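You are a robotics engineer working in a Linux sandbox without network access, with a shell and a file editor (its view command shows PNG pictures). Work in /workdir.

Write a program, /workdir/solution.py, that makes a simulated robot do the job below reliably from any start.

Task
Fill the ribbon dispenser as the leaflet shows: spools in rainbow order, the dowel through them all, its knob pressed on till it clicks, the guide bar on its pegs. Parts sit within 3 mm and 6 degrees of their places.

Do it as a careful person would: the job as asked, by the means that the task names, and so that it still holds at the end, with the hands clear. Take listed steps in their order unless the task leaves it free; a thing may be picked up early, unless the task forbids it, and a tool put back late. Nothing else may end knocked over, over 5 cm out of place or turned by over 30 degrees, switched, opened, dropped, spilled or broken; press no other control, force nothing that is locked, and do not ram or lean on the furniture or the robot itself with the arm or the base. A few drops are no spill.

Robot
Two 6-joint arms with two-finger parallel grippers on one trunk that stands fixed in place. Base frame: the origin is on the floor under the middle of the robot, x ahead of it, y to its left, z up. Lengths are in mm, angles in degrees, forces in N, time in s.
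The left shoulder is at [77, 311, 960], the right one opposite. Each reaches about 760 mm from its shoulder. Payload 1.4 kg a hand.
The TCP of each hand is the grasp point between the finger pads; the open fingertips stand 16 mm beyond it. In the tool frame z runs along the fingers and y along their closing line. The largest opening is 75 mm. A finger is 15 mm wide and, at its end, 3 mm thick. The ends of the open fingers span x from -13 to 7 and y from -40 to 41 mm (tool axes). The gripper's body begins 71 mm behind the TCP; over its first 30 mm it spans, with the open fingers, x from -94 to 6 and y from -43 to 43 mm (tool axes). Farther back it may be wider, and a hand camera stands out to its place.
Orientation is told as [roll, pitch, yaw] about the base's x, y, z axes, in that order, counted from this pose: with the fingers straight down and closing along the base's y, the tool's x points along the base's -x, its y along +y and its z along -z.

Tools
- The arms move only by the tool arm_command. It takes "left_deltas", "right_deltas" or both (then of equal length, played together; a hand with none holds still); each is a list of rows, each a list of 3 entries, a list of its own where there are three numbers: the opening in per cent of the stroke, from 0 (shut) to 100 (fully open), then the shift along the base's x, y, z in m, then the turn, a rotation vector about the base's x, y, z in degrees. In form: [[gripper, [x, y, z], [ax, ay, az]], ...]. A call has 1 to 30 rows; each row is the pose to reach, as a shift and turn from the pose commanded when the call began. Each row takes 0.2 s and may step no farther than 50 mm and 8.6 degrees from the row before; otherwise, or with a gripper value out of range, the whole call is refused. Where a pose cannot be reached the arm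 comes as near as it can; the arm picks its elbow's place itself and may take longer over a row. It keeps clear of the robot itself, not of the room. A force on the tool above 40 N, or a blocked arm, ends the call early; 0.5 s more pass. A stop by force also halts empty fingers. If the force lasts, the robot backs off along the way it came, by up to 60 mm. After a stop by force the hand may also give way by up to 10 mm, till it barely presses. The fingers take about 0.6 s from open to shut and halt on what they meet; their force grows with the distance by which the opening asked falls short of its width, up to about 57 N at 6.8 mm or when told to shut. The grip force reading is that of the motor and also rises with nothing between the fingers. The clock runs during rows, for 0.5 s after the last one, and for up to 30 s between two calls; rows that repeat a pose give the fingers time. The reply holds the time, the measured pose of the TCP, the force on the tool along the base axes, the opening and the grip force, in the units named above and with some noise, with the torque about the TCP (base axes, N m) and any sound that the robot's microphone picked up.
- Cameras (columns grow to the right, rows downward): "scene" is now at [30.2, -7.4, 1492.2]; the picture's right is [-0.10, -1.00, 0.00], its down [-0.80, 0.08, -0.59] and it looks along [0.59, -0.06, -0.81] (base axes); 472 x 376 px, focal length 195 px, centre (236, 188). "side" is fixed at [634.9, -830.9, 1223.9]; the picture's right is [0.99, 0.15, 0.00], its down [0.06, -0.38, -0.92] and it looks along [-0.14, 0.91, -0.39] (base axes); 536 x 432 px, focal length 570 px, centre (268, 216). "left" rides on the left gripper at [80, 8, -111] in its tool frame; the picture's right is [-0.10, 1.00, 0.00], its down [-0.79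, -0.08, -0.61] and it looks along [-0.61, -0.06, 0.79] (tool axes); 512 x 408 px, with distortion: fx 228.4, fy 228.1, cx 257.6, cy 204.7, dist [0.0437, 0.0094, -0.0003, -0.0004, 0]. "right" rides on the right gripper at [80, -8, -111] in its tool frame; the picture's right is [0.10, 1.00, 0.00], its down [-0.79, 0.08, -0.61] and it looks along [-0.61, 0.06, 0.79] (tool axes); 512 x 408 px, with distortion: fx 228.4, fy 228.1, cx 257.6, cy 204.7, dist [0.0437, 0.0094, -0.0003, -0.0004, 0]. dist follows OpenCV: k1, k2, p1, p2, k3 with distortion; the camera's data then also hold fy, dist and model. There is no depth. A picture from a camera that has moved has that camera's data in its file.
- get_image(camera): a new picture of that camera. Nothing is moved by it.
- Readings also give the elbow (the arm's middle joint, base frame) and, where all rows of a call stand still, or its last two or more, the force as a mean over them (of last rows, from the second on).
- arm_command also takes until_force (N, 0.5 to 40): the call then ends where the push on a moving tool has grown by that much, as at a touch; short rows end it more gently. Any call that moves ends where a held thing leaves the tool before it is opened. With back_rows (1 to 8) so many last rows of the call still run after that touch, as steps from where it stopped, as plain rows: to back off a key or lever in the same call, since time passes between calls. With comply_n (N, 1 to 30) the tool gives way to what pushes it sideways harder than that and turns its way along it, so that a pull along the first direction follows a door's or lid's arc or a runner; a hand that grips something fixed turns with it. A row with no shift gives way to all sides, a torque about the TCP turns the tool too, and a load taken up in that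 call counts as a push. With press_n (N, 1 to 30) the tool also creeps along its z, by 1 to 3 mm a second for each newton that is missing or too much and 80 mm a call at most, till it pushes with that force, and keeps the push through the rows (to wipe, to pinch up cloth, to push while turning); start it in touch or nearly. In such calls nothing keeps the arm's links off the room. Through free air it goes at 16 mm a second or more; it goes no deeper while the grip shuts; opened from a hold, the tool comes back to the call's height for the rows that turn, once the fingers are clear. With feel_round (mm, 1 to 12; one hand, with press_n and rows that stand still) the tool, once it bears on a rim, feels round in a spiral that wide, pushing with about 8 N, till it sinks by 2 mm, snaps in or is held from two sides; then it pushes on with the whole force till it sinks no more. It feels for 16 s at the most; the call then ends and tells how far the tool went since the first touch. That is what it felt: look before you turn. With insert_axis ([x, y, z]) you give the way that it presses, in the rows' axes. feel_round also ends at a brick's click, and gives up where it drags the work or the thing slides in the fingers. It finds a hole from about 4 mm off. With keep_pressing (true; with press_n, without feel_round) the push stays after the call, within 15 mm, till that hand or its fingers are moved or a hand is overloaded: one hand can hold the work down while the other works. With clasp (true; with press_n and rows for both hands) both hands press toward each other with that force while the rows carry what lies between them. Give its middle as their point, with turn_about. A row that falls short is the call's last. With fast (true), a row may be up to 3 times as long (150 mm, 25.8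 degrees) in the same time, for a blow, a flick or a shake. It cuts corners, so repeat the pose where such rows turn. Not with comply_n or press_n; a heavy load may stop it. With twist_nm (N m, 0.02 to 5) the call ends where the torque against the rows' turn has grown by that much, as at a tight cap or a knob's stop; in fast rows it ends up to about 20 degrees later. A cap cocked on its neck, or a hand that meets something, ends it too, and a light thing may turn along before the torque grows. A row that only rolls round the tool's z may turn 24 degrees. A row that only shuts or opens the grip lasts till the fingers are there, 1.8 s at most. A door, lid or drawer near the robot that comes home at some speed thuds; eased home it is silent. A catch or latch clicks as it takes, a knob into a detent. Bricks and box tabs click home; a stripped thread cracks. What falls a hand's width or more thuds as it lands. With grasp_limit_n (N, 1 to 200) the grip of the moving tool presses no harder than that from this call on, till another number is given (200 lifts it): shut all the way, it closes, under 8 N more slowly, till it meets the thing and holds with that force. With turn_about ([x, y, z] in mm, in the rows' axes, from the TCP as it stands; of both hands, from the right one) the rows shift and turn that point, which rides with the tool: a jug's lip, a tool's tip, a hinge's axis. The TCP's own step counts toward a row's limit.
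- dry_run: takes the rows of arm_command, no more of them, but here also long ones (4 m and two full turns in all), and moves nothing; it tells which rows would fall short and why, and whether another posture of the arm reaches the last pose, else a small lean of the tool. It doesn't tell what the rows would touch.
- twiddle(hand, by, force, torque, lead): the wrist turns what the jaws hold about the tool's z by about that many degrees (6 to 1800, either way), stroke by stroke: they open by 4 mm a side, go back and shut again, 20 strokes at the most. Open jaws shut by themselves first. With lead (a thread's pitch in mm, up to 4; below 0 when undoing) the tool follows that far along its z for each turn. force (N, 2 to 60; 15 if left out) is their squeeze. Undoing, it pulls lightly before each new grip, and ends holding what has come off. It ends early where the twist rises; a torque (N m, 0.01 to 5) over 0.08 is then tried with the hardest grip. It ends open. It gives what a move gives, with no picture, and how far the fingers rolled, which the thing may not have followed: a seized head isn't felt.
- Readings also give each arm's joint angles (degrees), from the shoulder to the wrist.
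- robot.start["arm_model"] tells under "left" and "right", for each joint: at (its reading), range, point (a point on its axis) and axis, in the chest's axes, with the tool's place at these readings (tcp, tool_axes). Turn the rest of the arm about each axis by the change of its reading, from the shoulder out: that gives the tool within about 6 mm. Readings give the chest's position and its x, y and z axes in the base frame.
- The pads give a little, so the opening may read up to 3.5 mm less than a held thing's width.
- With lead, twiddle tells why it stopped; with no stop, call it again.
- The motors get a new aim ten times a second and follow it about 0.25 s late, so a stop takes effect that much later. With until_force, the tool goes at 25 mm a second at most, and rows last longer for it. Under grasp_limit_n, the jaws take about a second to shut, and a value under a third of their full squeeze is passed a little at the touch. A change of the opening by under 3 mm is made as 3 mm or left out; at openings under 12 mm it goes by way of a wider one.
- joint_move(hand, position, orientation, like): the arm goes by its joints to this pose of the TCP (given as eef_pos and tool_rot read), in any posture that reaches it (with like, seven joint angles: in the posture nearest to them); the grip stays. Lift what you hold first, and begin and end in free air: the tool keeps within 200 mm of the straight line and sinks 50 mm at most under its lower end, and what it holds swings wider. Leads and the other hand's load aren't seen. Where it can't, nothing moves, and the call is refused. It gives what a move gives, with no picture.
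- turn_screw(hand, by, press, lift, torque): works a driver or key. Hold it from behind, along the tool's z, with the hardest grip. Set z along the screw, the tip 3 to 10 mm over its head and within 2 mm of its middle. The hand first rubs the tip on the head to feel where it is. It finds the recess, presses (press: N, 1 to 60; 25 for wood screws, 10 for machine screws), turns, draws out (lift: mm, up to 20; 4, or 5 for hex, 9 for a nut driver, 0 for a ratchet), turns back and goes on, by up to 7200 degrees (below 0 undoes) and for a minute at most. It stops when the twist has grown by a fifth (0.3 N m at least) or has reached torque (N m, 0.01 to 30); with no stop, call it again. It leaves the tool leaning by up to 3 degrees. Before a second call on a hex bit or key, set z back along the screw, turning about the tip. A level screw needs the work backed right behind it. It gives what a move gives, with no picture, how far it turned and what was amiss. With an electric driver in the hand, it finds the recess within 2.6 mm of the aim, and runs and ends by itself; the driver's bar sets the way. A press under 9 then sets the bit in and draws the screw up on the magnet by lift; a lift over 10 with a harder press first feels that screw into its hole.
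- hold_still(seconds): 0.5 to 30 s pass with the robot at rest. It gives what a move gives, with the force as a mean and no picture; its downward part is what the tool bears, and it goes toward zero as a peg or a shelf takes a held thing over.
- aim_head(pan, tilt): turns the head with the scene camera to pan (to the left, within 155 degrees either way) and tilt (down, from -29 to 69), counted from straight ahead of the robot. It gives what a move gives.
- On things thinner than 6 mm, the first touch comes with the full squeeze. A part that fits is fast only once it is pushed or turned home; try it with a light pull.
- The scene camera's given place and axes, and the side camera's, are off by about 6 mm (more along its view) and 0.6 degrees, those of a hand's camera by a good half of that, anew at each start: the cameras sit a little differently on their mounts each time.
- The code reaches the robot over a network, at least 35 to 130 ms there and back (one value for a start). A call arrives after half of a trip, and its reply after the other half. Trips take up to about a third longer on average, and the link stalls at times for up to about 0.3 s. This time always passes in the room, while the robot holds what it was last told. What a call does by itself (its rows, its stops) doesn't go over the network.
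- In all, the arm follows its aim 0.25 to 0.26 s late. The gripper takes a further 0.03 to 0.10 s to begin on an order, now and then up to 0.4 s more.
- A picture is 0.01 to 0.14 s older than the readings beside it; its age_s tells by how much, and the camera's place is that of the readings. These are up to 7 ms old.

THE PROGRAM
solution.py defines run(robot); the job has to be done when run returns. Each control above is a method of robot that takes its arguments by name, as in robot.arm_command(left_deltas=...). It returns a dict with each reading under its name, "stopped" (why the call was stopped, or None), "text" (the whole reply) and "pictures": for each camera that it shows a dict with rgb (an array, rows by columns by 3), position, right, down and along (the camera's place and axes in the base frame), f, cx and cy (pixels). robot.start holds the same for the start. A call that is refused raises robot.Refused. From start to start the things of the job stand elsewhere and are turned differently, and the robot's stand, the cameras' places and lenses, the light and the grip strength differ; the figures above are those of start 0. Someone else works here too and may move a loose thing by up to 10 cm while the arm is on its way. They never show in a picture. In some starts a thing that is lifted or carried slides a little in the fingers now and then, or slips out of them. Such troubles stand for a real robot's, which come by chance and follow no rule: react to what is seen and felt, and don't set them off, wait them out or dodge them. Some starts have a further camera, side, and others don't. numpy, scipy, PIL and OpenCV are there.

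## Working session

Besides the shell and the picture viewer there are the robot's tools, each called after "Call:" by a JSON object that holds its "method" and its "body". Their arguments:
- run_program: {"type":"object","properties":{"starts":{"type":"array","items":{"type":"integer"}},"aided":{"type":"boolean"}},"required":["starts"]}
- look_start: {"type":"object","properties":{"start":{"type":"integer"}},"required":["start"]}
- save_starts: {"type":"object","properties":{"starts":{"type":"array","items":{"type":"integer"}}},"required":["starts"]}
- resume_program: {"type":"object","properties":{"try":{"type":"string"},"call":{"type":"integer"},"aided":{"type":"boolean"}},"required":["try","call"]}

Start 0 reads:
clock: 0.0
left_eef_pos: [260.3, 465.7, 962.3]
left_tool_rot: [0.8, 0.1, 0.1]
left_wrist_force: [0.8, -0.2, 1.1]
left_torque: [0.01, -0.01, -0.01]
left_opening: 74.9
left_gripper_force: 0.0
left_joint angles: [-33.8, 4.9, 0.0, 103.6, 71.1, 90.7, -33.7]
left_elbow: [95.0, 323.9, 1223.0]
right_eef_pos: [265.4, -461.1, 962.2]
right_tool_rot: [-0.7, -0.1, -0.1]
right_wrist_force: [1.0, 0.1, -0.2]
right_torque: [-0.01, 0.01, 0.0]
right_opening: 74.9
right_gripper_force: 0.0
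right_joint angles: [-32.6, 5.1, 0.0, 103.3, 71.1, 90.5, -32.5]
right_elbow: [97.0, -323.0, 1222.9]
chest position: [-0.2, -0.0, 960.0]
chest axes: [[1.0, 0.0, 0.0], [0.0, 1.0, 0.0], [0.0, 0.0, 1.0]]
head pan, tilt: [-5.5, 54.0]
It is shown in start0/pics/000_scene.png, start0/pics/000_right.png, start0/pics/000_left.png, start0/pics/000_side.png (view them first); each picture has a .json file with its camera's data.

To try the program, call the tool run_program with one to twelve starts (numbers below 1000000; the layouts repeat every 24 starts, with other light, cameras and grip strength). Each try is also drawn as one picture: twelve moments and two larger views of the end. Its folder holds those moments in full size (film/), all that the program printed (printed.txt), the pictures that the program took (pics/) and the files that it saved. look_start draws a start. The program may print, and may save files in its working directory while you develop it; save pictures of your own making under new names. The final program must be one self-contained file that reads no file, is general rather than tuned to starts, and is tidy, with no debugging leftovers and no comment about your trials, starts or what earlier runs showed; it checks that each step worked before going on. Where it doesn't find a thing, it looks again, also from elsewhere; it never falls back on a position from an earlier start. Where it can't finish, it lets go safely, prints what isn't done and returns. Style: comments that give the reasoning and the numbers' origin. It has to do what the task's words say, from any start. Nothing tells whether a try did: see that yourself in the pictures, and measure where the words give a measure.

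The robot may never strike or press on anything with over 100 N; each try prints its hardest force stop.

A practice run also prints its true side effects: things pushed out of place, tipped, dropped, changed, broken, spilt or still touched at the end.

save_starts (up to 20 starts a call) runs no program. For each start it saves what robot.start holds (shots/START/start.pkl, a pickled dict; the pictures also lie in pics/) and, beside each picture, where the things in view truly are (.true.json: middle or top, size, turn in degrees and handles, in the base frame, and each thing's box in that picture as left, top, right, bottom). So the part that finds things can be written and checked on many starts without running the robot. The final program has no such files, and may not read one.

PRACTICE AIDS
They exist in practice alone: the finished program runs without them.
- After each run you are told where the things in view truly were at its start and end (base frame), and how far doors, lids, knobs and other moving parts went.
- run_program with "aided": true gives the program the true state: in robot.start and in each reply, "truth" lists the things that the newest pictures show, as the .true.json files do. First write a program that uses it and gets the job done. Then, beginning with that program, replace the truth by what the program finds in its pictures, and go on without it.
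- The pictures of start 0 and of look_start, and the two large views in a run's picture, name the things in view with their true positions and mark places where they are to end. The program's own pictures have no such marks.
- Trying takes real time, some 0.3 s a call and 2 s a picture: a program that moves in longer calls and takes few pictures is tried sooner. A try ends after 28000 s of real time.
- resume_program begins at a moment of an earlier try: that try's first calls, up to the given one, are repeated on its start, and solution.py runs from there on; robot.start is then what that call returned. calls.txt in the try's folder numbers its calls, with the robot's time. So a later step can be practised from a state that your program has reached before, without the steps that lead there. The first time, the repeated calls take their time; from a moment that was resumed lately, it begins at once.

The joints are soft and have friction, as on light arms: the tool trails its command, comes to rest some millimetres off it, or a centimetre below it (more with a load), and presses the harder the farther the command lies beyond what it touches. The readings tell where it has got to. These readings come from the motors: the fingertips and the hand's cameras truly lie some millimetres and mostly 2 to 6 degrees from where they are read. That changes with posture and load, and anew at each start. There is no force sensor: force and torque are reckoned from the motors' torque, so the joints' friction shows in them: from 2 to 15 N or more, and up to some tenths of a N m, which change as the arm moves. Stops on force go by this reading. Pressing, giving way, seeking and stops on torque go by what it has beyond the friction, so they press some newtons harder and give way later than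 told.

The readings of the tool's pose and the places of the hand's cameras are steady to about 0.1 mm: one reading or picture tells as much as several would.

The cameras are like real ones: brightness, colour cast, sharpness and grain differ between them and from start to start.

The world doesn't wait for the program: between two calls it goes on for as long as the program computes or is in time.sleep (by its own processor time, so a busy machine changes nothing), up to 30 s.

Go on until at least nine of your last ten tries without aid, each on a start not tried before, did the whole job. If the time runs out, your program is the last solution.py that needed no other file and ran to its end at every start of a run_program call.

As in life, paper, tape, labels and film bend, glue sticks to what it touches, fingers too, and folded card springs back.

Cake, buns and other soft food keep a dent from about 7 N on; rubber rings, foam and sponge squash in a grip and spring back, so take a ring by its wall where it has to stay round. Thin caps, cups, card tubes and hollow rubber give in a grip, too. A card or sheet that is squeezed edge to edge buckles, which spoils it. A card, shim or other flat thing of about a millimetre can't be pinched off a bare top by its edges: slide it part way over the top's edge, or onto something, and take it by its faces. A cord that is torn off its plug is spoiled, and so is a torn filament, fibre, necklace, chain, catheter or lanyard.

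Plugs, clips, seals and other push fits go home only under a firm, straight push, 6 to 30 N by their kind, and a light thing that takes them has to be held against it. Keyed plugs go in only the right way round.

```bash
cd /workdir; ls -laR . | head -50; for f in start0/pics/*.json; do echo $f; cat $f; echo; done; nproc; free -g; python3 -c "import cv2, scipy, numpy, sys; print(cv2.__version__, scipy.__version__, numpy.__version__, sys.version)"
```

```text
.:
total 16
drwxr-xr-x  4 agent agent 4096 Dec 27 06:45 .
drwxr-xr-x 22 root  root  4096 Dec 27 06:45 ..
drwxr-xr-x  2 agent agent 4096 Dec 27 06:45 pics
drwxr-xr-x  3 agent agent 4096 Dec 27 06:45 start0

./pics:
total 8
drwxr-xr-x 2 agent agent 4096 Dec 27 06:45 .
drwxr-xr-x 4 agent agent 4096 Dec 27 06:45 ..

./start0:
total 12
drwxr-xr-x 3 agent agent 4096 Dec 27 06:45 .
drwxr-xr-x 4 agent agent 4096 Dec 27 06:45 ..
drwxr-xr-x 2 agent agent 4096 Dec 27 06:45 pics

./start0/pics:
total 1240
drwxr-xr-x 2 agent agent   4096 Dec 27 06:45 .
drwxr-xr-x 3 agent agent   4096 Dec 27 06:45 ..
-rw-r--r-- 1 agent agent    275 Jan  1  1970 000_left.json
-rw-r--r-- 1 agent agent 261723 Jan  1  1970 000_left.png
-rw-r--r-- 1 agent agent    275 Jan  1  1970 000_right.json
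-rw-r--r-- 1 agent agent 329877 Jan  1  1970 000_right.png
-rw-r--r-- 1 agent agent    195 Jan  1  1970 000_scene.json
-rw-r--r-- 1 agent agent 280914 Jan  1  1970 000_scene.png
-rw-r--r-- 1 agent agent    196 Jan  1  1970 000_side.json
-rw-r--r-- 1 agent agent 365737 Jan  1  1970 000_side.png
start0/pics/000_left.json
{"position": [180.0, 472.2, 1073.5], "right": [0.0958, 0.9954, 0.0137], "down": [0.7875, -0.0842, 0.6105], "along": [0.6088, -0.0477, -0.7919], "f": 228.4, "cx": 257.6, "cy": 204.7, "fy": 228.1, "dist": [0.0437, 0.0094, -0.0003, -0.0004, 0], "model": "radial", "age_s": 0.03}
start0/pics/000_right.json
{"position": [185.0, -468.6, 1072.4], "right": [-0.0955, 0.9954, -0.0126], "down": [0.7856, 0.0832, 0.6131], "along": [0.6113, 0.0486, -0.79], "f": 228.4, "cx": 257.6, "cy": 204.7, "fy": 228.1, "dist": [0.0437, 0.0094, -0.0003, -0.0004, 0], "model": "radial", "age_s": 0.038}
start0/pics/000_scene.json
{"position": [30.2, -7.4, 1492.2], "right": [-0.0962, -0.9954, 0.0], "down": [-0.8048, 0.0778, -0.5884], "along": [0.5857, -0.0566, -0.8086], "f": 194.8, "cx": 236.0, "cy": 188.0, "age_s": 0.047}
start0/pics/000_side.json
{"position": [634.9, -830.9, 1223.9], "right": [0.9879, 0.1548, 0.0], "down": [0.0602, -0.3843, -0.9213], "along": [-0.1426, 0.9102, -0.3889], "f": 569.5, "cx": 268.0, "cy": 216.0, "age_s": 0.064}
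2
               total        used        free      shared  buff/cache   available
Mem:               3           0           3           0           0           3
Swap:              0           0           0
4.12.0 1.16.1 2.3.5 3.13.15 (main, Aug  5 2026, 12:25:43) [GCC 15.3.0]
```

View /workdir/start0/pics/000_scene.png

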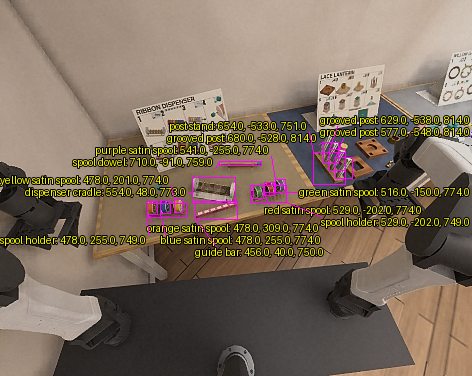

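View /workdir/start0/pics/000_right.png

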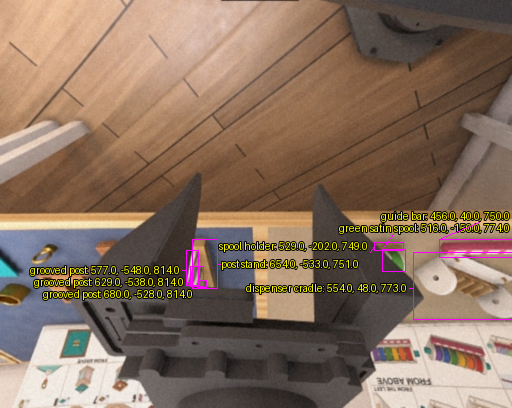

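View /workdir/start0/pics/000_left.png

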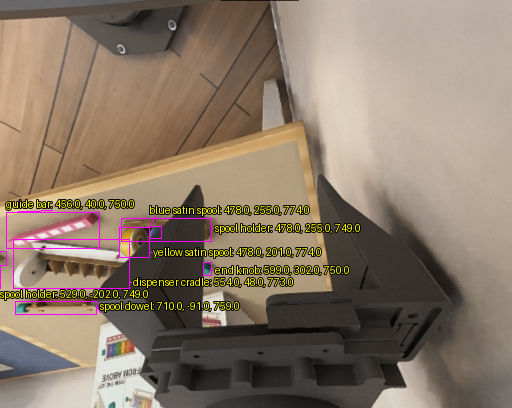

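View /workdir/start0/pics/000_side.png

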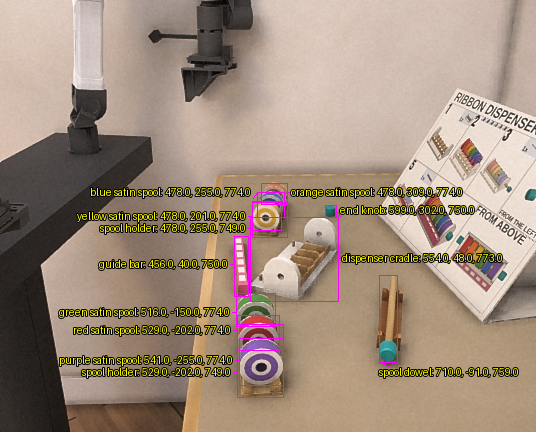

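Call:
{"method": "save_starts", "body": {"starts": [0,1,2,3,4,5,6,7,8,9,10,11,12,13,14,15,16,17,18,19]}}

```text
shots/0: start.pkl, pics/000_scene.true.json, pics/000_right.true.json, pics/000_left.true.json, pics/000_side.true.json
shots/1: start.pkl, pics/000_scene.true.json, pics/000_right.true.json, pics/000_left.true.json, pics/000_side.true.json
shots/2: start.pkl, pics/000_scene.true.json, pics/000_right.true.json, pics/000_left.true.json, pics/000_side.true.json
shots/3: start.pkl, pics/000_scene.true.json, pics/000_right.true.json, pics/000_left.true.json, pics/000_side.true.json
shots/4: start.pkl, pics/000_scene.true.json, pics/000_right.true.json, pics/000_left.true.json, pics/000_side.true.json
shots/5: start.pkl, pics/000_scene.true.json, pics/000_right.true.json, pics/000_left.true.json, pics/000_side.true.json
shots/6: start.pkl, pics/000_scene.true.json, pics/000_right.true.json, pics/000_left.true.json, pics/000_side.true.json
shots/7: start.pkl, pics/000_scene.true.json, pics/000_right.true.json, pics/000_left.true.json, pics/000_side.true.json
shots/8: start.pkl, pics/000_scene.true.json, pics/000_right.true.json, pics/000_left.true.json, pics/000_side.true.json
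shots/9: start.pkl, pics/000_scene.true.json, pics/000_right.true.json, pics/000_left.true.json, pics/000_side.true.json
shots/10: start.pkl, pics/000_scene.true.json, pics/000_right.true.json, pics/000_left.true.json, pics/000_side.true.json
shots/11: start.pkl, pics/000_scene.true.json, pics/000_right.true.json, pics/000_left.true.json, pics/000_side.true.json
shots/12: start.pkl, pics/000_scene.true.json, pics/000_right.true.json, pics/000_left.true.json, pics/000_side.true.json
shots/13: start.pkl, pics/000_scene.true.json, pics/000_right.true.json, pics/000_left.true.json, pics/000_side.true.json
shots/14: start.pkl, pics/000_scene.true.json, pics/000_right.true.json, pics/000_left.true.json, pics/000_side.true.json
shots/15: start.pkl, pics/000_scene.true.json, pics/000_right.true.json, pics/000_left.true.json, pics/000_side.true.json
shots/16: start.pkl, pics/000_scene.true.json, pics/000_right.true.json, pics/000_left.true.json, pics/000_side.true.json
shots/17: start.pkl, pics/000_scene.true.json, pics/000_right.true.json, pics/000_left.true.json, pics/000_side.true.json
shots/18: start.pkl, pics/000_scene.true.json, pics/000_right.true.json, pics/000_left.true.json, pics/000_side.true.json
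shots/19: start.pkl, pics/000_scene.true.json, pics/000_right.true.json, pics/000_left.true.json, pics/000_side.true.json
```

Call:
{"method": "save_starts", "body": {"starts": [20,21,22,23]}}

```text
shots/20: start.pkl, pics/000_scene.true.json, pics/000_right.true.json, pics/000_left.true.json, pics/000_side.true.json
shots/21: start.pkl, pics/000_scene.true.json, pics/000_right.true.json, pics/000_left.true.json, pics/000_side.true.json
shots/22: start.pkl, pics/000_scene.true.json, pics/000_right.true.json, pics/000_left.true.json, pics/000_side.true.json
shots/23: start.pkl, pics/000_scene.true.json, pics/000_right.true.json, pics/000_left.true.json, pics/000_side.true.json
```

```bash
cd /workdir; ls shots/0 shots/0/pics; for f in shots/0/pics/*.true.json; do echo $f; cat $f; echo; done; python3 -c "
import pickle
s=pickle.load(open('shots/0/start.pkl','rb'))
for k,v in s.items():
    if k=='pictures':
        for c,p in v.items(): print(c,{a:(b if a!='rgb' else b.shape) for a,b in p.items()})
    else: print(k,repr(v))
"
```

```text
shots/0:
pics
start.pkl

shots/0/pics:
000_left.json
000_left.png
000_left.true.json
000_right.json
000_right.png
000_right.true.json
000_scene.json
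000_scene.png
000_scene.true.json
000_side.json
000_side.png
000_side.true.json
shots/0/pics/000_left.true.json
{"time_s": 0.0, "things": [{"name": "dispenser cradle", "centre": [554.0, 48.0, 773.0], "size": [184.0, 90.0, 67.0], "yaw": -107.0, "tilt": 0, "foot_top_z": [740.0, 807.0], "box": [13, 239, 129, 288]}, {"name": "red satin spool", "centre": [529.0, -202.0, 774.0], "size": [54.0, 54.0, 22.0], "yaw": -166.0, "tilt": 90, "foot_top_z": [747.0, 801.0]}, {"name": "orange satin spool", "centre": [478.0, 309.0, 774.0], "size": [54.0, 54.0, 22.0], "yaw": -180.0, "tilt": 90, "foot_top_z": [747.0, 801.0]}, {"name": "yellow satin spool", "centre": [478.0, 201.0, 774.0], "size": [54.0, 54.0, 22.0], "yaw": 0.0, "tilt": 90, "foot_top_z": [747.0, 801.0], "box": [119, 227, 149, 257]}, {"name": "green satin spool", "centre": [516.0, -150.0, 774.0], "size": [54.0, 54.0, 22.0], "yaw": 13.0, "tilt": 90, "foot_top_z": [747.0, 801.0]}, {"name": "blue satin spool", "centre": [478.0, 255.0, 774.0], "size": [54.0, 54.0, 22.0], "yaw": 180.0, "tilt": 90, "foot_top_z": [747.0, 801.0], "box": [149, 226, 161, 238]}, {"name": "purple satin spool", "centre": [541.0, -255.0, 774.0], "size": [54.0, 54.0, 22.0], "yaw": 13.0, "tilt": 90, "foot_top_z": [747.0, 801.0]}, {"name": "spool dowel", "centre": [710.0, -91.0, 759.0], "size": [22.0, 22.0, 216.0], "yaw": -68.0, "tilt": 90, "foot_top_z": [748.0, 770.0], "box": [15, 301, 96, 314]}, {"name": "guide bar", "centre": [456.0, 40.0, 750.0], "size": [184.0, 16.0, 20.0], "yaw": -76.0, "tilt": 0, "foot_top_z": [740.0, 760.0], "box": [6, 212, 99, 248]}, {"name": "end knob", "centre": [599.0, 302.0, 750.0], "size": [22.0, 22.0, 20.0], "yaw": 172.0, "tilt": 0, "foot_top_z": [740.0, 760.0], "box": [203, 262, 211, 275]}, {"name": "grooved post", "centre": [577.0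, -548.0, 814.0], "size": [18.0, 18.0, 136.0], "yaw": -79.0, "tilt": 0, "foot_top_z": [746.0, 882.0]}, {"name": "spool holder", "centre": [478.0, 255.0, 749.0], "size": [156.0, 52.0, 17.0], "yaw": -90.0, "tilt": 0, "foot_top_z": [740.0, 757.0], "box": [121, 218, 211, 241]}, {"name": "grooved post", "centre": [629.0, -538.0, 814.0], "size": [18.0, 18.0, 136.0], "yaw": -79.0, "tilt": 0, "foot_top_z": [746.0, 882.0]}, {"name": "spool holder", "centre": [529.0, -202.0, 749.0], "size": [156.0, 52.0, 17.0], "yaw": -77.0, "tilt": 0, "foot_top_z": [740.0, 757.0], "box": [-6, 251, 6, 265]}, {"name": "grooved post", "centre": [680.0, -528.0, 814.0], "size": [18.0, 18.0, 136.0], "yaw": -79.0, "tilt": 0, "foot_top_z": [746.0, 882.0]}, {"name": "post stand", "centre": [654.0, -533.0, 751.0], "size": [200.0, 52.0, 22.0], "yaw": 11.0, "tilt": 0, "foot_top_z": [740.0, 762.0]}]}
shots/0/pics/000_right.true.json
{"time_s": 0.0, "things": [{"name": "dispenser cradle", "centre": [554.0, 48.0, 773.0], "size": [184.0, 90.0, 67.0], "yaw": -107.0, "tilt": 0, "foot_top_z": [740.0, 807.0], "box": [413, 252, 520, 319]}, {"name": "red satin spool", "centre": [529.0, -202.0, 774.0], "size": [54.0, 54.0, 22.0], "yaw": -166.0, "tilt": 90, "foot_top_z": [747.0, 801.0]}, {"name": "orange satin spool", "centre": [478.0, 309.0, 774.0], "size": [54.0, 54.0, 22.0], "yaw": -180.0, "tilt": 90, "foot_top_z": [747.0, 801.0]}, {"name": "yellow satin spool", "centre": [478.0, 201.0, 774.0], "size": [54.0, 54.0, 22.0], "yaw": 0.0, "tilt": 90, "foot_top_z": [747.0, 801.0]}, {"name": "green satin spool", "centre": [516.0, -150.0, 774.0], "size": [54.0, 54.0, 22.0], "yaw": 13.0, "tilt": 90, "foot_top_z": [747.0, 801.0], "box": [382, 249, 405, 271]}, {"name": "blue satin spool", "centre": [478.0, 255.0, 774.0], "size":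 [54.0, 54.0, 22.0], "yaw": 180.0, "tilt": 90, "foot_top_z": [747.0, 801.0]}, {"name": "purple satin spool", "centre": [541.0, -255.0, 774.0], "size": [54.0, 54.0, 22.0], "yaw": 13.0, "tilt": 90, "foot_top_z": [747.0, 801.0]}, {"name": "spool dowel", "centre": [710.0, -91.0, 759.0], "size": [22.0, 22.0, 216.0], "yaw": -68.0, "tilt": 90, "foot_top_z": [748.0, 770.0]}, {"name": "guide bar", "centre": [456.0, 40.0, 750.0], "size": [184.0, 16.0, 20.0], "yaw": -76.0, "tilt": 0, "foot_top_z": [740.0, 760.0], "box": [439, 239, 520, 257]}, {"name": "end knob", "centre": [599.0, 302.0, 750.0], "size": [22.0, 22.0, 20.0], "yaw": 172.0, "tilt": 0, "foot_top_z": [740.0, 760.0]}, {"name": "grooved post", "centre": [577.0, -548.0, 814.0], "size": [18.0, 18.0, 136.0], "yaw": -79.0, "tilt": 0, "foot_top_z": [746.0, 882.0], "box": [186, 250, 198, 285]}, {"name": "spool holder", "centre": [478.0, 255.0, 749.0], "size": [156.0, 52.0, 17.0], "yaw": -90.0, "tilt": 0, "foot_top_z": [740.0, 757.0]}, {"name": "grooved post", "centre": [629.0, -538.0, 814.0], "size": [18.0, 18.0, 136.0], "yaw": -79.0, "tilt": 0, "foot_top_z": [746.0, 882.0], "box": [190, 266, 203, 286]}, {"name": "spool holder", "centre": [529.0, -202.0, 749.0], "size": [156.0, 52.0, 17.0], "yaw": -77.0, "tilt": 0, "foot_top_z": [740.0, 757.0], "box": [374, 242, 403, 250]}, {"name": "grooved post", "centre": [680.0, -528.0, 814.0], "size": [18.0, 18.0, 136.0], "yaw": -79.0, "tilt": 0, "foot_top_z": [746.0, 882.0], "box": [199, 280, 206, 287]}, {"name": "post stand", "centre": [654.0, -533.0, 751.0], "size": [200.0, 52.0, 22.0], "yaw": 11.0, "tilt": 0, "foot_top_z": [740.0, 762.0], "box": [192, 239, 217, 288]}]}
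shots/0/pics/000_scene.true.json
{"time_s": 0.0, "things": [{"name": "dispenser cradle", "centre": [554.0, 48.0, 773.0], "size": [184.0, 90.0, 67.0], "yaw": -107.0, "tilt": 0, "foot_top_z": [740.0, 807.0], "box": [192, 177, 235, 203]}, {"name": "red satin spool", "centre": [529.0, -202.0, 774.0], "size": [54.0, 54.0, 22.0], "yaw": -166.0, "tilt": 90, "foot_top_z": [747.0, 801.0], "box": [264, 182, 274, 195]}, {"name": "orange satin spool", "centre": [478.0, 309.0, 774.0], "size": [54.0, 54.0, 22.0], "yaw": -180.0, "tilt": 90, "foot_top_z": [747.0, 801.0], "box": [147, 201, 157, 214]}, {"name": "yellow satin spool", "centre": [478.0, 201.0, 774.0], "size": [54.0, 54.0, 22.0], "yaw": 0.0, "tilt": 90, "foot_top_z": [747.0, 801.0], "box": [174, 199, 182, 212]}, {"name": "green satin spool", "centre": [516.0, -150.0, 774.0], "size": [54.0, 54.0, 22.0], "yaw": 13.0, "tilt": 90, "foot_top_z": [747.0, 801.0], "box": [253, 185, 263, 198]}, {"name": "blue satin spool", "centre": [478.0, 255.0, 774.0], "size": [54.0, 54.0, 22.0], "yaw": 180.0, "tilt": 90, "foot_top_z": [747.0, 801.0], "box": [160, 200, 170, 213]}, {"name": "purple satin spool", "centre": [541.0, -255.0, 774.0], "size": [54.0, 54.0, 22.0], "yaw": 13.0, "tilt": 90, "foot_top_z": [747.0, 801.0], "box": [275, 179, 285, 192]}, {"name": "spool dowel", "centre": [710.0, -91.0, 759.0], "size": [22.0, 22.0, 216.0], "yaw": -68.0, "tilt": 90, "foot_top_z": [748.0, 770.0], "box": [219, 161, 261, 165]}, {"name": "guide bar", "centre": [456.0, 40.0, 750.0], "size": [184.0, 16.0, 20.0], "yaw": -76.0, "tilt": 0, "foot_top_z": [740.0, 760.0], "box": [195, 201, 237, 219]}, {"name": "end knob", "centre": [599.0, 302.0, 750.0], "size": [22.0, 22.0, 20.0], "yaw": 172.0, "tilt": 0, "foot_top_z": [740.0, 760.0]}, {"name": "grooved post",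 "centre": [577.0, -548.0, 814.0], "size": [18.0, 18.0, 136.0], "yaw": -79.0, "tilt": 0, "foot_top_z": [746.0, 882.0], "box": [335, 157, 352, 178]}, {"name": "spool holder", "centre": [478.0, 255.0, 749.0], "size": [156.0, 52.0, 17.0], "yaw": -90.0, "tilt": 0, "foot_top_z": [740.0, 757.0], "box": [147, 203, 186, 217]}, {"name": "grooved post", "centre": [629.0, -538.0, 814.0], "size": [18.0, 18.0, 136.0], "yaw": -79.0, "tilt": 0, "foot_top_z": [746.0, 882.0], "box": [329, 149, 345, 170]}, {"name": "spool holder", "centre": [529.0, -202.0, 749.0], "size": [156.0, 52.0, 17.0], "yaw": -77.0, "tilt": 0, "foot_top_z": [740.0, 757.0], "box": [250, 185, 286, 202]}, {"name": "grooved post", "centre": [680.0, -528.0, 814.0], "size": [18.0, 18.0, 136.0], "yaw": -79.0, "tilt": 0, "foot_top_z": [746.0, 882.0], "box": [323, 142, 338, 163]}, {"name": "post stand", "centre": [654.0, -533.0, 751.0], "size": [200.0, 52.0, 22.0], "yaw": 11.0, "tilt": 0, "foot_top_z": [740.0, 762.0], "box": [313, 152, 345, 184]}]}
shots/0/pics/000_side.true.json
{"time_s": 0.0, "things": [{"name": "dispenser cradle", "centre": [554.0, 48.0, 773.0], "size": [184.0, 90.0, 67.0], "yaw": -107.0, "tilt": 0, "foot_top_z": [740.0, 807.0], "box": [250, 217, 338, 301]}, {"name": "red satin spool", "centre": [529.0, -202.0, 774.0], "size": [54.0, 54.0, 22.0], "yaw": -166.0, "tilt": 90, "foot_top_z": [747.0, 801.0], "box": [237, 315, 279, 350]}, {"name": "orange satin spool", "centre": [478.0, 309.0, 774.0], "size": [54.0, 54.0, 22.0], "yaw": -180.0, "tilt": 90, "foot_top_z": [747.0, 801.0], "box": [261, 183, 287, 204]}, {"name": "yellow satin spool", "centre": [478.0, 201.0, 774.0], "size": [54.0, 54.0, 22.0], "yaw": 0.0, "tilt": 90, "foot_top_z": [747.0, 801.0], "box": [252, 201, 281, 230]}, {"name": "green satin spool",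 "centre": [516.0, -150.0, 774.0], "size": [54.0, 54.0, 22.0], "yaw": 13.0, "tilt": 90, "foot_top_z": [747.0, 801.0], "box": [236, 293, 275, 326]}, {"name": "blue satin spool", "centre": [478.0, 255.0, 774.0], "size": [54.0, 54.0, 22.0], "yaw": 180.0, "tilt": 90, "foot_top_z": [747.0, 801.0], "box": [257, 192, 284, 217]}, {"name": "purple satin spool", "centre": [541.0, -255.0, 774.0], "size": [54.0, 54.0, 22.0], "yaw": 13.0, "tilt": 90, "foot_top_z": [747.0, 801.0], "box": [239, 338, 283, 385]}, {"name": "spool dowel", "centre": [710.0, -91.0, 759.0], "size": [22.0, 22.0, 216.0], "yaw": -68.0, "tilt": 90, "foot_top_z": [748.0, 770.0], "box": [379, 275, 397, 362]}, {"name": "guide bar", "centre": [456.0, 40.0, 750.0], "size": [184.0, 16.0, 20.0], "yaw": -76.0, "tilt": 0, "foot_top_z": [740.0, 760.0], "box": [234, 236, 248, 296]}, {"name": "end knob", "centre": [599.0, 302.0, 750.0], "size": [22.0, 22.0, 20.0], "yaw": 172.0, "tilt": 0, "foot_top_z": [740.0, 760.0], "box": [325, 205, 336, 217]}, {"name": "grooved post", "centre": [577.0, -548.0, 814.0], "size": [18.0, 18.0, 136.0], "yaw": -79.0, "tilt": 0, "foot_top_z": [746.0, 882.0]}, {"name": "spool holder", "centre": [478.0, 255.0, 749.0], "size": [156.0, 52.0, 17.0], "yaw": -90.0, "tilt": 0, "foot_top_z": [740.0, 757.0], "box": [252, 202, 287, 237]}, {"name": "grooved post", "centre": [629.0, -538.0, 814.0], "size": [18.0, 18.0, 136.0], "yaw": -79.0, "tilt": 0, "foot_top_z": [746.0, 882.0]}, {"name": "spool holder", "centre": [529.0, -202.0, 749.0], "size": [156.0, 52.0, 17.0], "yaw": -77.0, "tilt": 0, "foot_top_z": [740.0, 757.0], "box": [237, 324, 283, 397]}, {"name": "grooved post", "centre": [680.0, -528.0, 814.0], "size": [18.0, 18.0, 136.0], "yaw": -79.0, "tilt": 0, "foot_top_z": [746.0, 882.0]}, {"name": "post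 stand", "centre": [654.0, -533.0, 751.0], "size": [200.0, 52.0, 22.0], "yaw": 11.0, "tilt": 0, "foot_top_z": [740.0, 762.0]}]}
stopped None
text 'clock: 0.0\nleft_eef_pos: [260.3, 465.7, 962.3]\nleft_tool_rot: [0.8, 0.1, 0.1]\nleft_wrist_force: [0.8, -0.2, 1.1]\nleft_torque: [0.01, -0.01, -0.01]\nleft_opening: 74.9\nleft_gripper_force: 0.0\nleft_joint angles: [-33.8, 4.9, 0.0, 103.6, 71.1, 90.7, -33.7]\nleft_elbow: [95.0, 323.9, 1223.0]\nright_eef_pos: [265.4, -461.1, 962.2]\nright_tool_rot: [-0.7, -0.1, -0.1]\nright_wrist_force: [1.0, 0.1, -0.2]\nright_torque: [-0.01, 0.01, 0.0]\nright_opening: 74.9\nright_gripper_force: 0.0\nright_joint angles: [-32.6, 5.1, 0.0, 103.3, 71.1, 90.5, -32.5]\nright_elbow: [97.0, -323.0, 1222.9]\nchest position: [-0.2, -0.0, 960.0]\nchest axes: [[1.0, 0.0, 0.0], [0.0, 1.0, 0.0], [0.0, 0.0, 1.0]]\nhead pan, tilt: [-5.5, 54.0]'
clock 0.0
left_eef_pos [260.3, 465.7, 962.3]
left_tool_rot [0.8, 0.1, 0.1]
left_wrist_force [0.8, -0.2, 1.1]
left_torque [0.01, -0.01, -0.01]
left_opening 74.9
left_gripper_force 0.0
left_joint angles [-33.8, 4.9, 0.0, 103.6, 71.1, 90.7, -33.7]
left_elbow [95.0, 323.9, 1223.0]
right_eef_pos [265.4, -461.1, 962.2]
right_tool_rot [-0.7, -0.1, -0.1]
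right_wrist_force [1.0, 0.1, -0.2]
right_torque [-0.01, 0.01, 0.0]
right_opening 74.9
right_gripper_force 0.0
right_joint angles [-32.6, 5.1, 0.0, 103.3, 71.1, 90.5, -32.5]
right_elbow [97.0, -323.0, 1222.9]
chest position [-0.2, -0.0, 960.0]
chest axes [[1.0, 0.0, 0.0], [0.0, 1.0, 0.0], [0.0, 0.0, 1.0]]
head pan, tilt [-5.5, 54.0]
scene {'position': array([  30.2,   -7.4, 1492.2]), 'right': array([-0.0962, -0.9954,  0.    ]), 'down': array([-0.8048,  0.0778, -0.5884]), 'along': array([ 0.5857, -0.0566, -0.8086]), 'f': 194.8, 'cx': 236.0, 'cy': 188.0, 'age_s': 0.047, 'rgb': (376, 472, 3)}
right {'position': array([ 185. , -468.6, 1072.4]), 'right': array([-0.0955,  0.9954, -0.0126]), 'down': array([0.7856, 0.0832, 0.6131]), 'along': array([ 0.6113,  0.0486, -0.79  ]), 'f': 228.4, 'cx': 257.6, 'cy': 204.7, 'fy': 228.1, 'dist': array([ 0.0437,  0.0094, -0.0003, -0.0004,  0.    ]), 'model': 'radial', 'age_s': 0.038, 'rgb': (408, 512, 3)}
left {'position': array([ 180. ,  472.2, 1073.5]), 'right': array([0.0958, 0.9954, 0.0137]), 'down': array([ 0.7875, -0.0842,  0.6105]), 'along': array([ 0.6088, -0.0477, -0.7919]), 'f': 228.4, 'cx': 257.6, 'cy': 204.7, 'fy': 228.1, 'dist': array([ 0.0437,  0.0094, -0.0003, -0.0004,  0.    ]), 'model': 'radial', 'age_s': 0.03, 'rgb': (408, 512, 3)}
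side {'position': array([ 634.9, -830.9, 1223.9]), 'right': array([0.9879, 0.1548, 0.    ]), 'down': array([ 0.0602, -0.3843, -0.9213]), 'along': array([-0.1426,  0.9102, -0.3889]), 'f': 569.5, 'cx': 268.0, 'cy': 216.0, 'age_s': 0.064, 'rgb': (432, 536, 3)}
arm_model {'left': {'at': [-33.78, 4.85, 0.0, 103.63, 71.13, 90.69, -33.66], 'range': [[-148.0, 173.0], [-88.0, 118.0], [0.0, 0.0], [2.0, 175.0], [-88.0, 88.0], [2.0, 178.0], [-118.0, 118.0]], 'point': [[60.0, 300.0, -40.9], [76.6, 311.1, 0.0], [76.6, 311.1, 0.0], [95.2, 323.5, 263.1], [304.1, 463.3, 242.3], [337.4, 485.6, 168.6], [304.5, 464.1, 133.0]], 'axis': [[0.0, 0.0, -1.0], [-0.5561, 0.8311, 0.0], [0.0, 0.0, 0.0], [-0.5561, 0.8311, 0.0], [-0.5561, 0.8311, 0.0], [0.8311, 0.556, 0.0067], [0.0012, -0.0137, 0.9999]], 'slides': [False, False, False, False, False, False, False], 'tcp': [260.3, 465.8, 2.1], 'tool_axes': [[-1.0, -0.0022, 0.0011], [-0.0022, 0.9999, 0.0137], [-0.0012, 0.0137, -0.9999]]}, 'right': {'at': [-32.59, 5.1, 0.0, 103.33, 71.09, 90.55, -32.52], 'range': [[-148.0, 173.0], [-88.0, 118.0], [0.0, 0.0], [2.0, 175.0], [-88.0, 88.0], [2.0, 178.0], [-118.0, 118.0]], 'point': [[60.0, -300.0, -40.9], [76.9, -310.8, 0.0], [76.9, -310.8, 0.0], [96.6, -323.4, 263.0], [308.4, -458.8, 242.4], [342.2, -480.4, 168.8], [309.0, -459.6, 133.1]], 'axis': [[0.0, 0.0, 1.0], [0.5387, 0.8425, 0.0], [0.0, 0.0, 0.0], [0.5387, 0.8425, 0.0], [0.5387, 0.8425, 0.0], [-0.8425, 0.5386, -0.0084], [0.002, -0.0126, -0.9999]], 'slides': [False, False, False, False, False, False, False], 'tcp': [265.3, -461.2, 2.1], 'tool_axes': [[-1.0, 0.0012, -0.002], [0.0012, 0.9999, -0.0126], [0.002, -0.0126, -0.9999]]}}
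```

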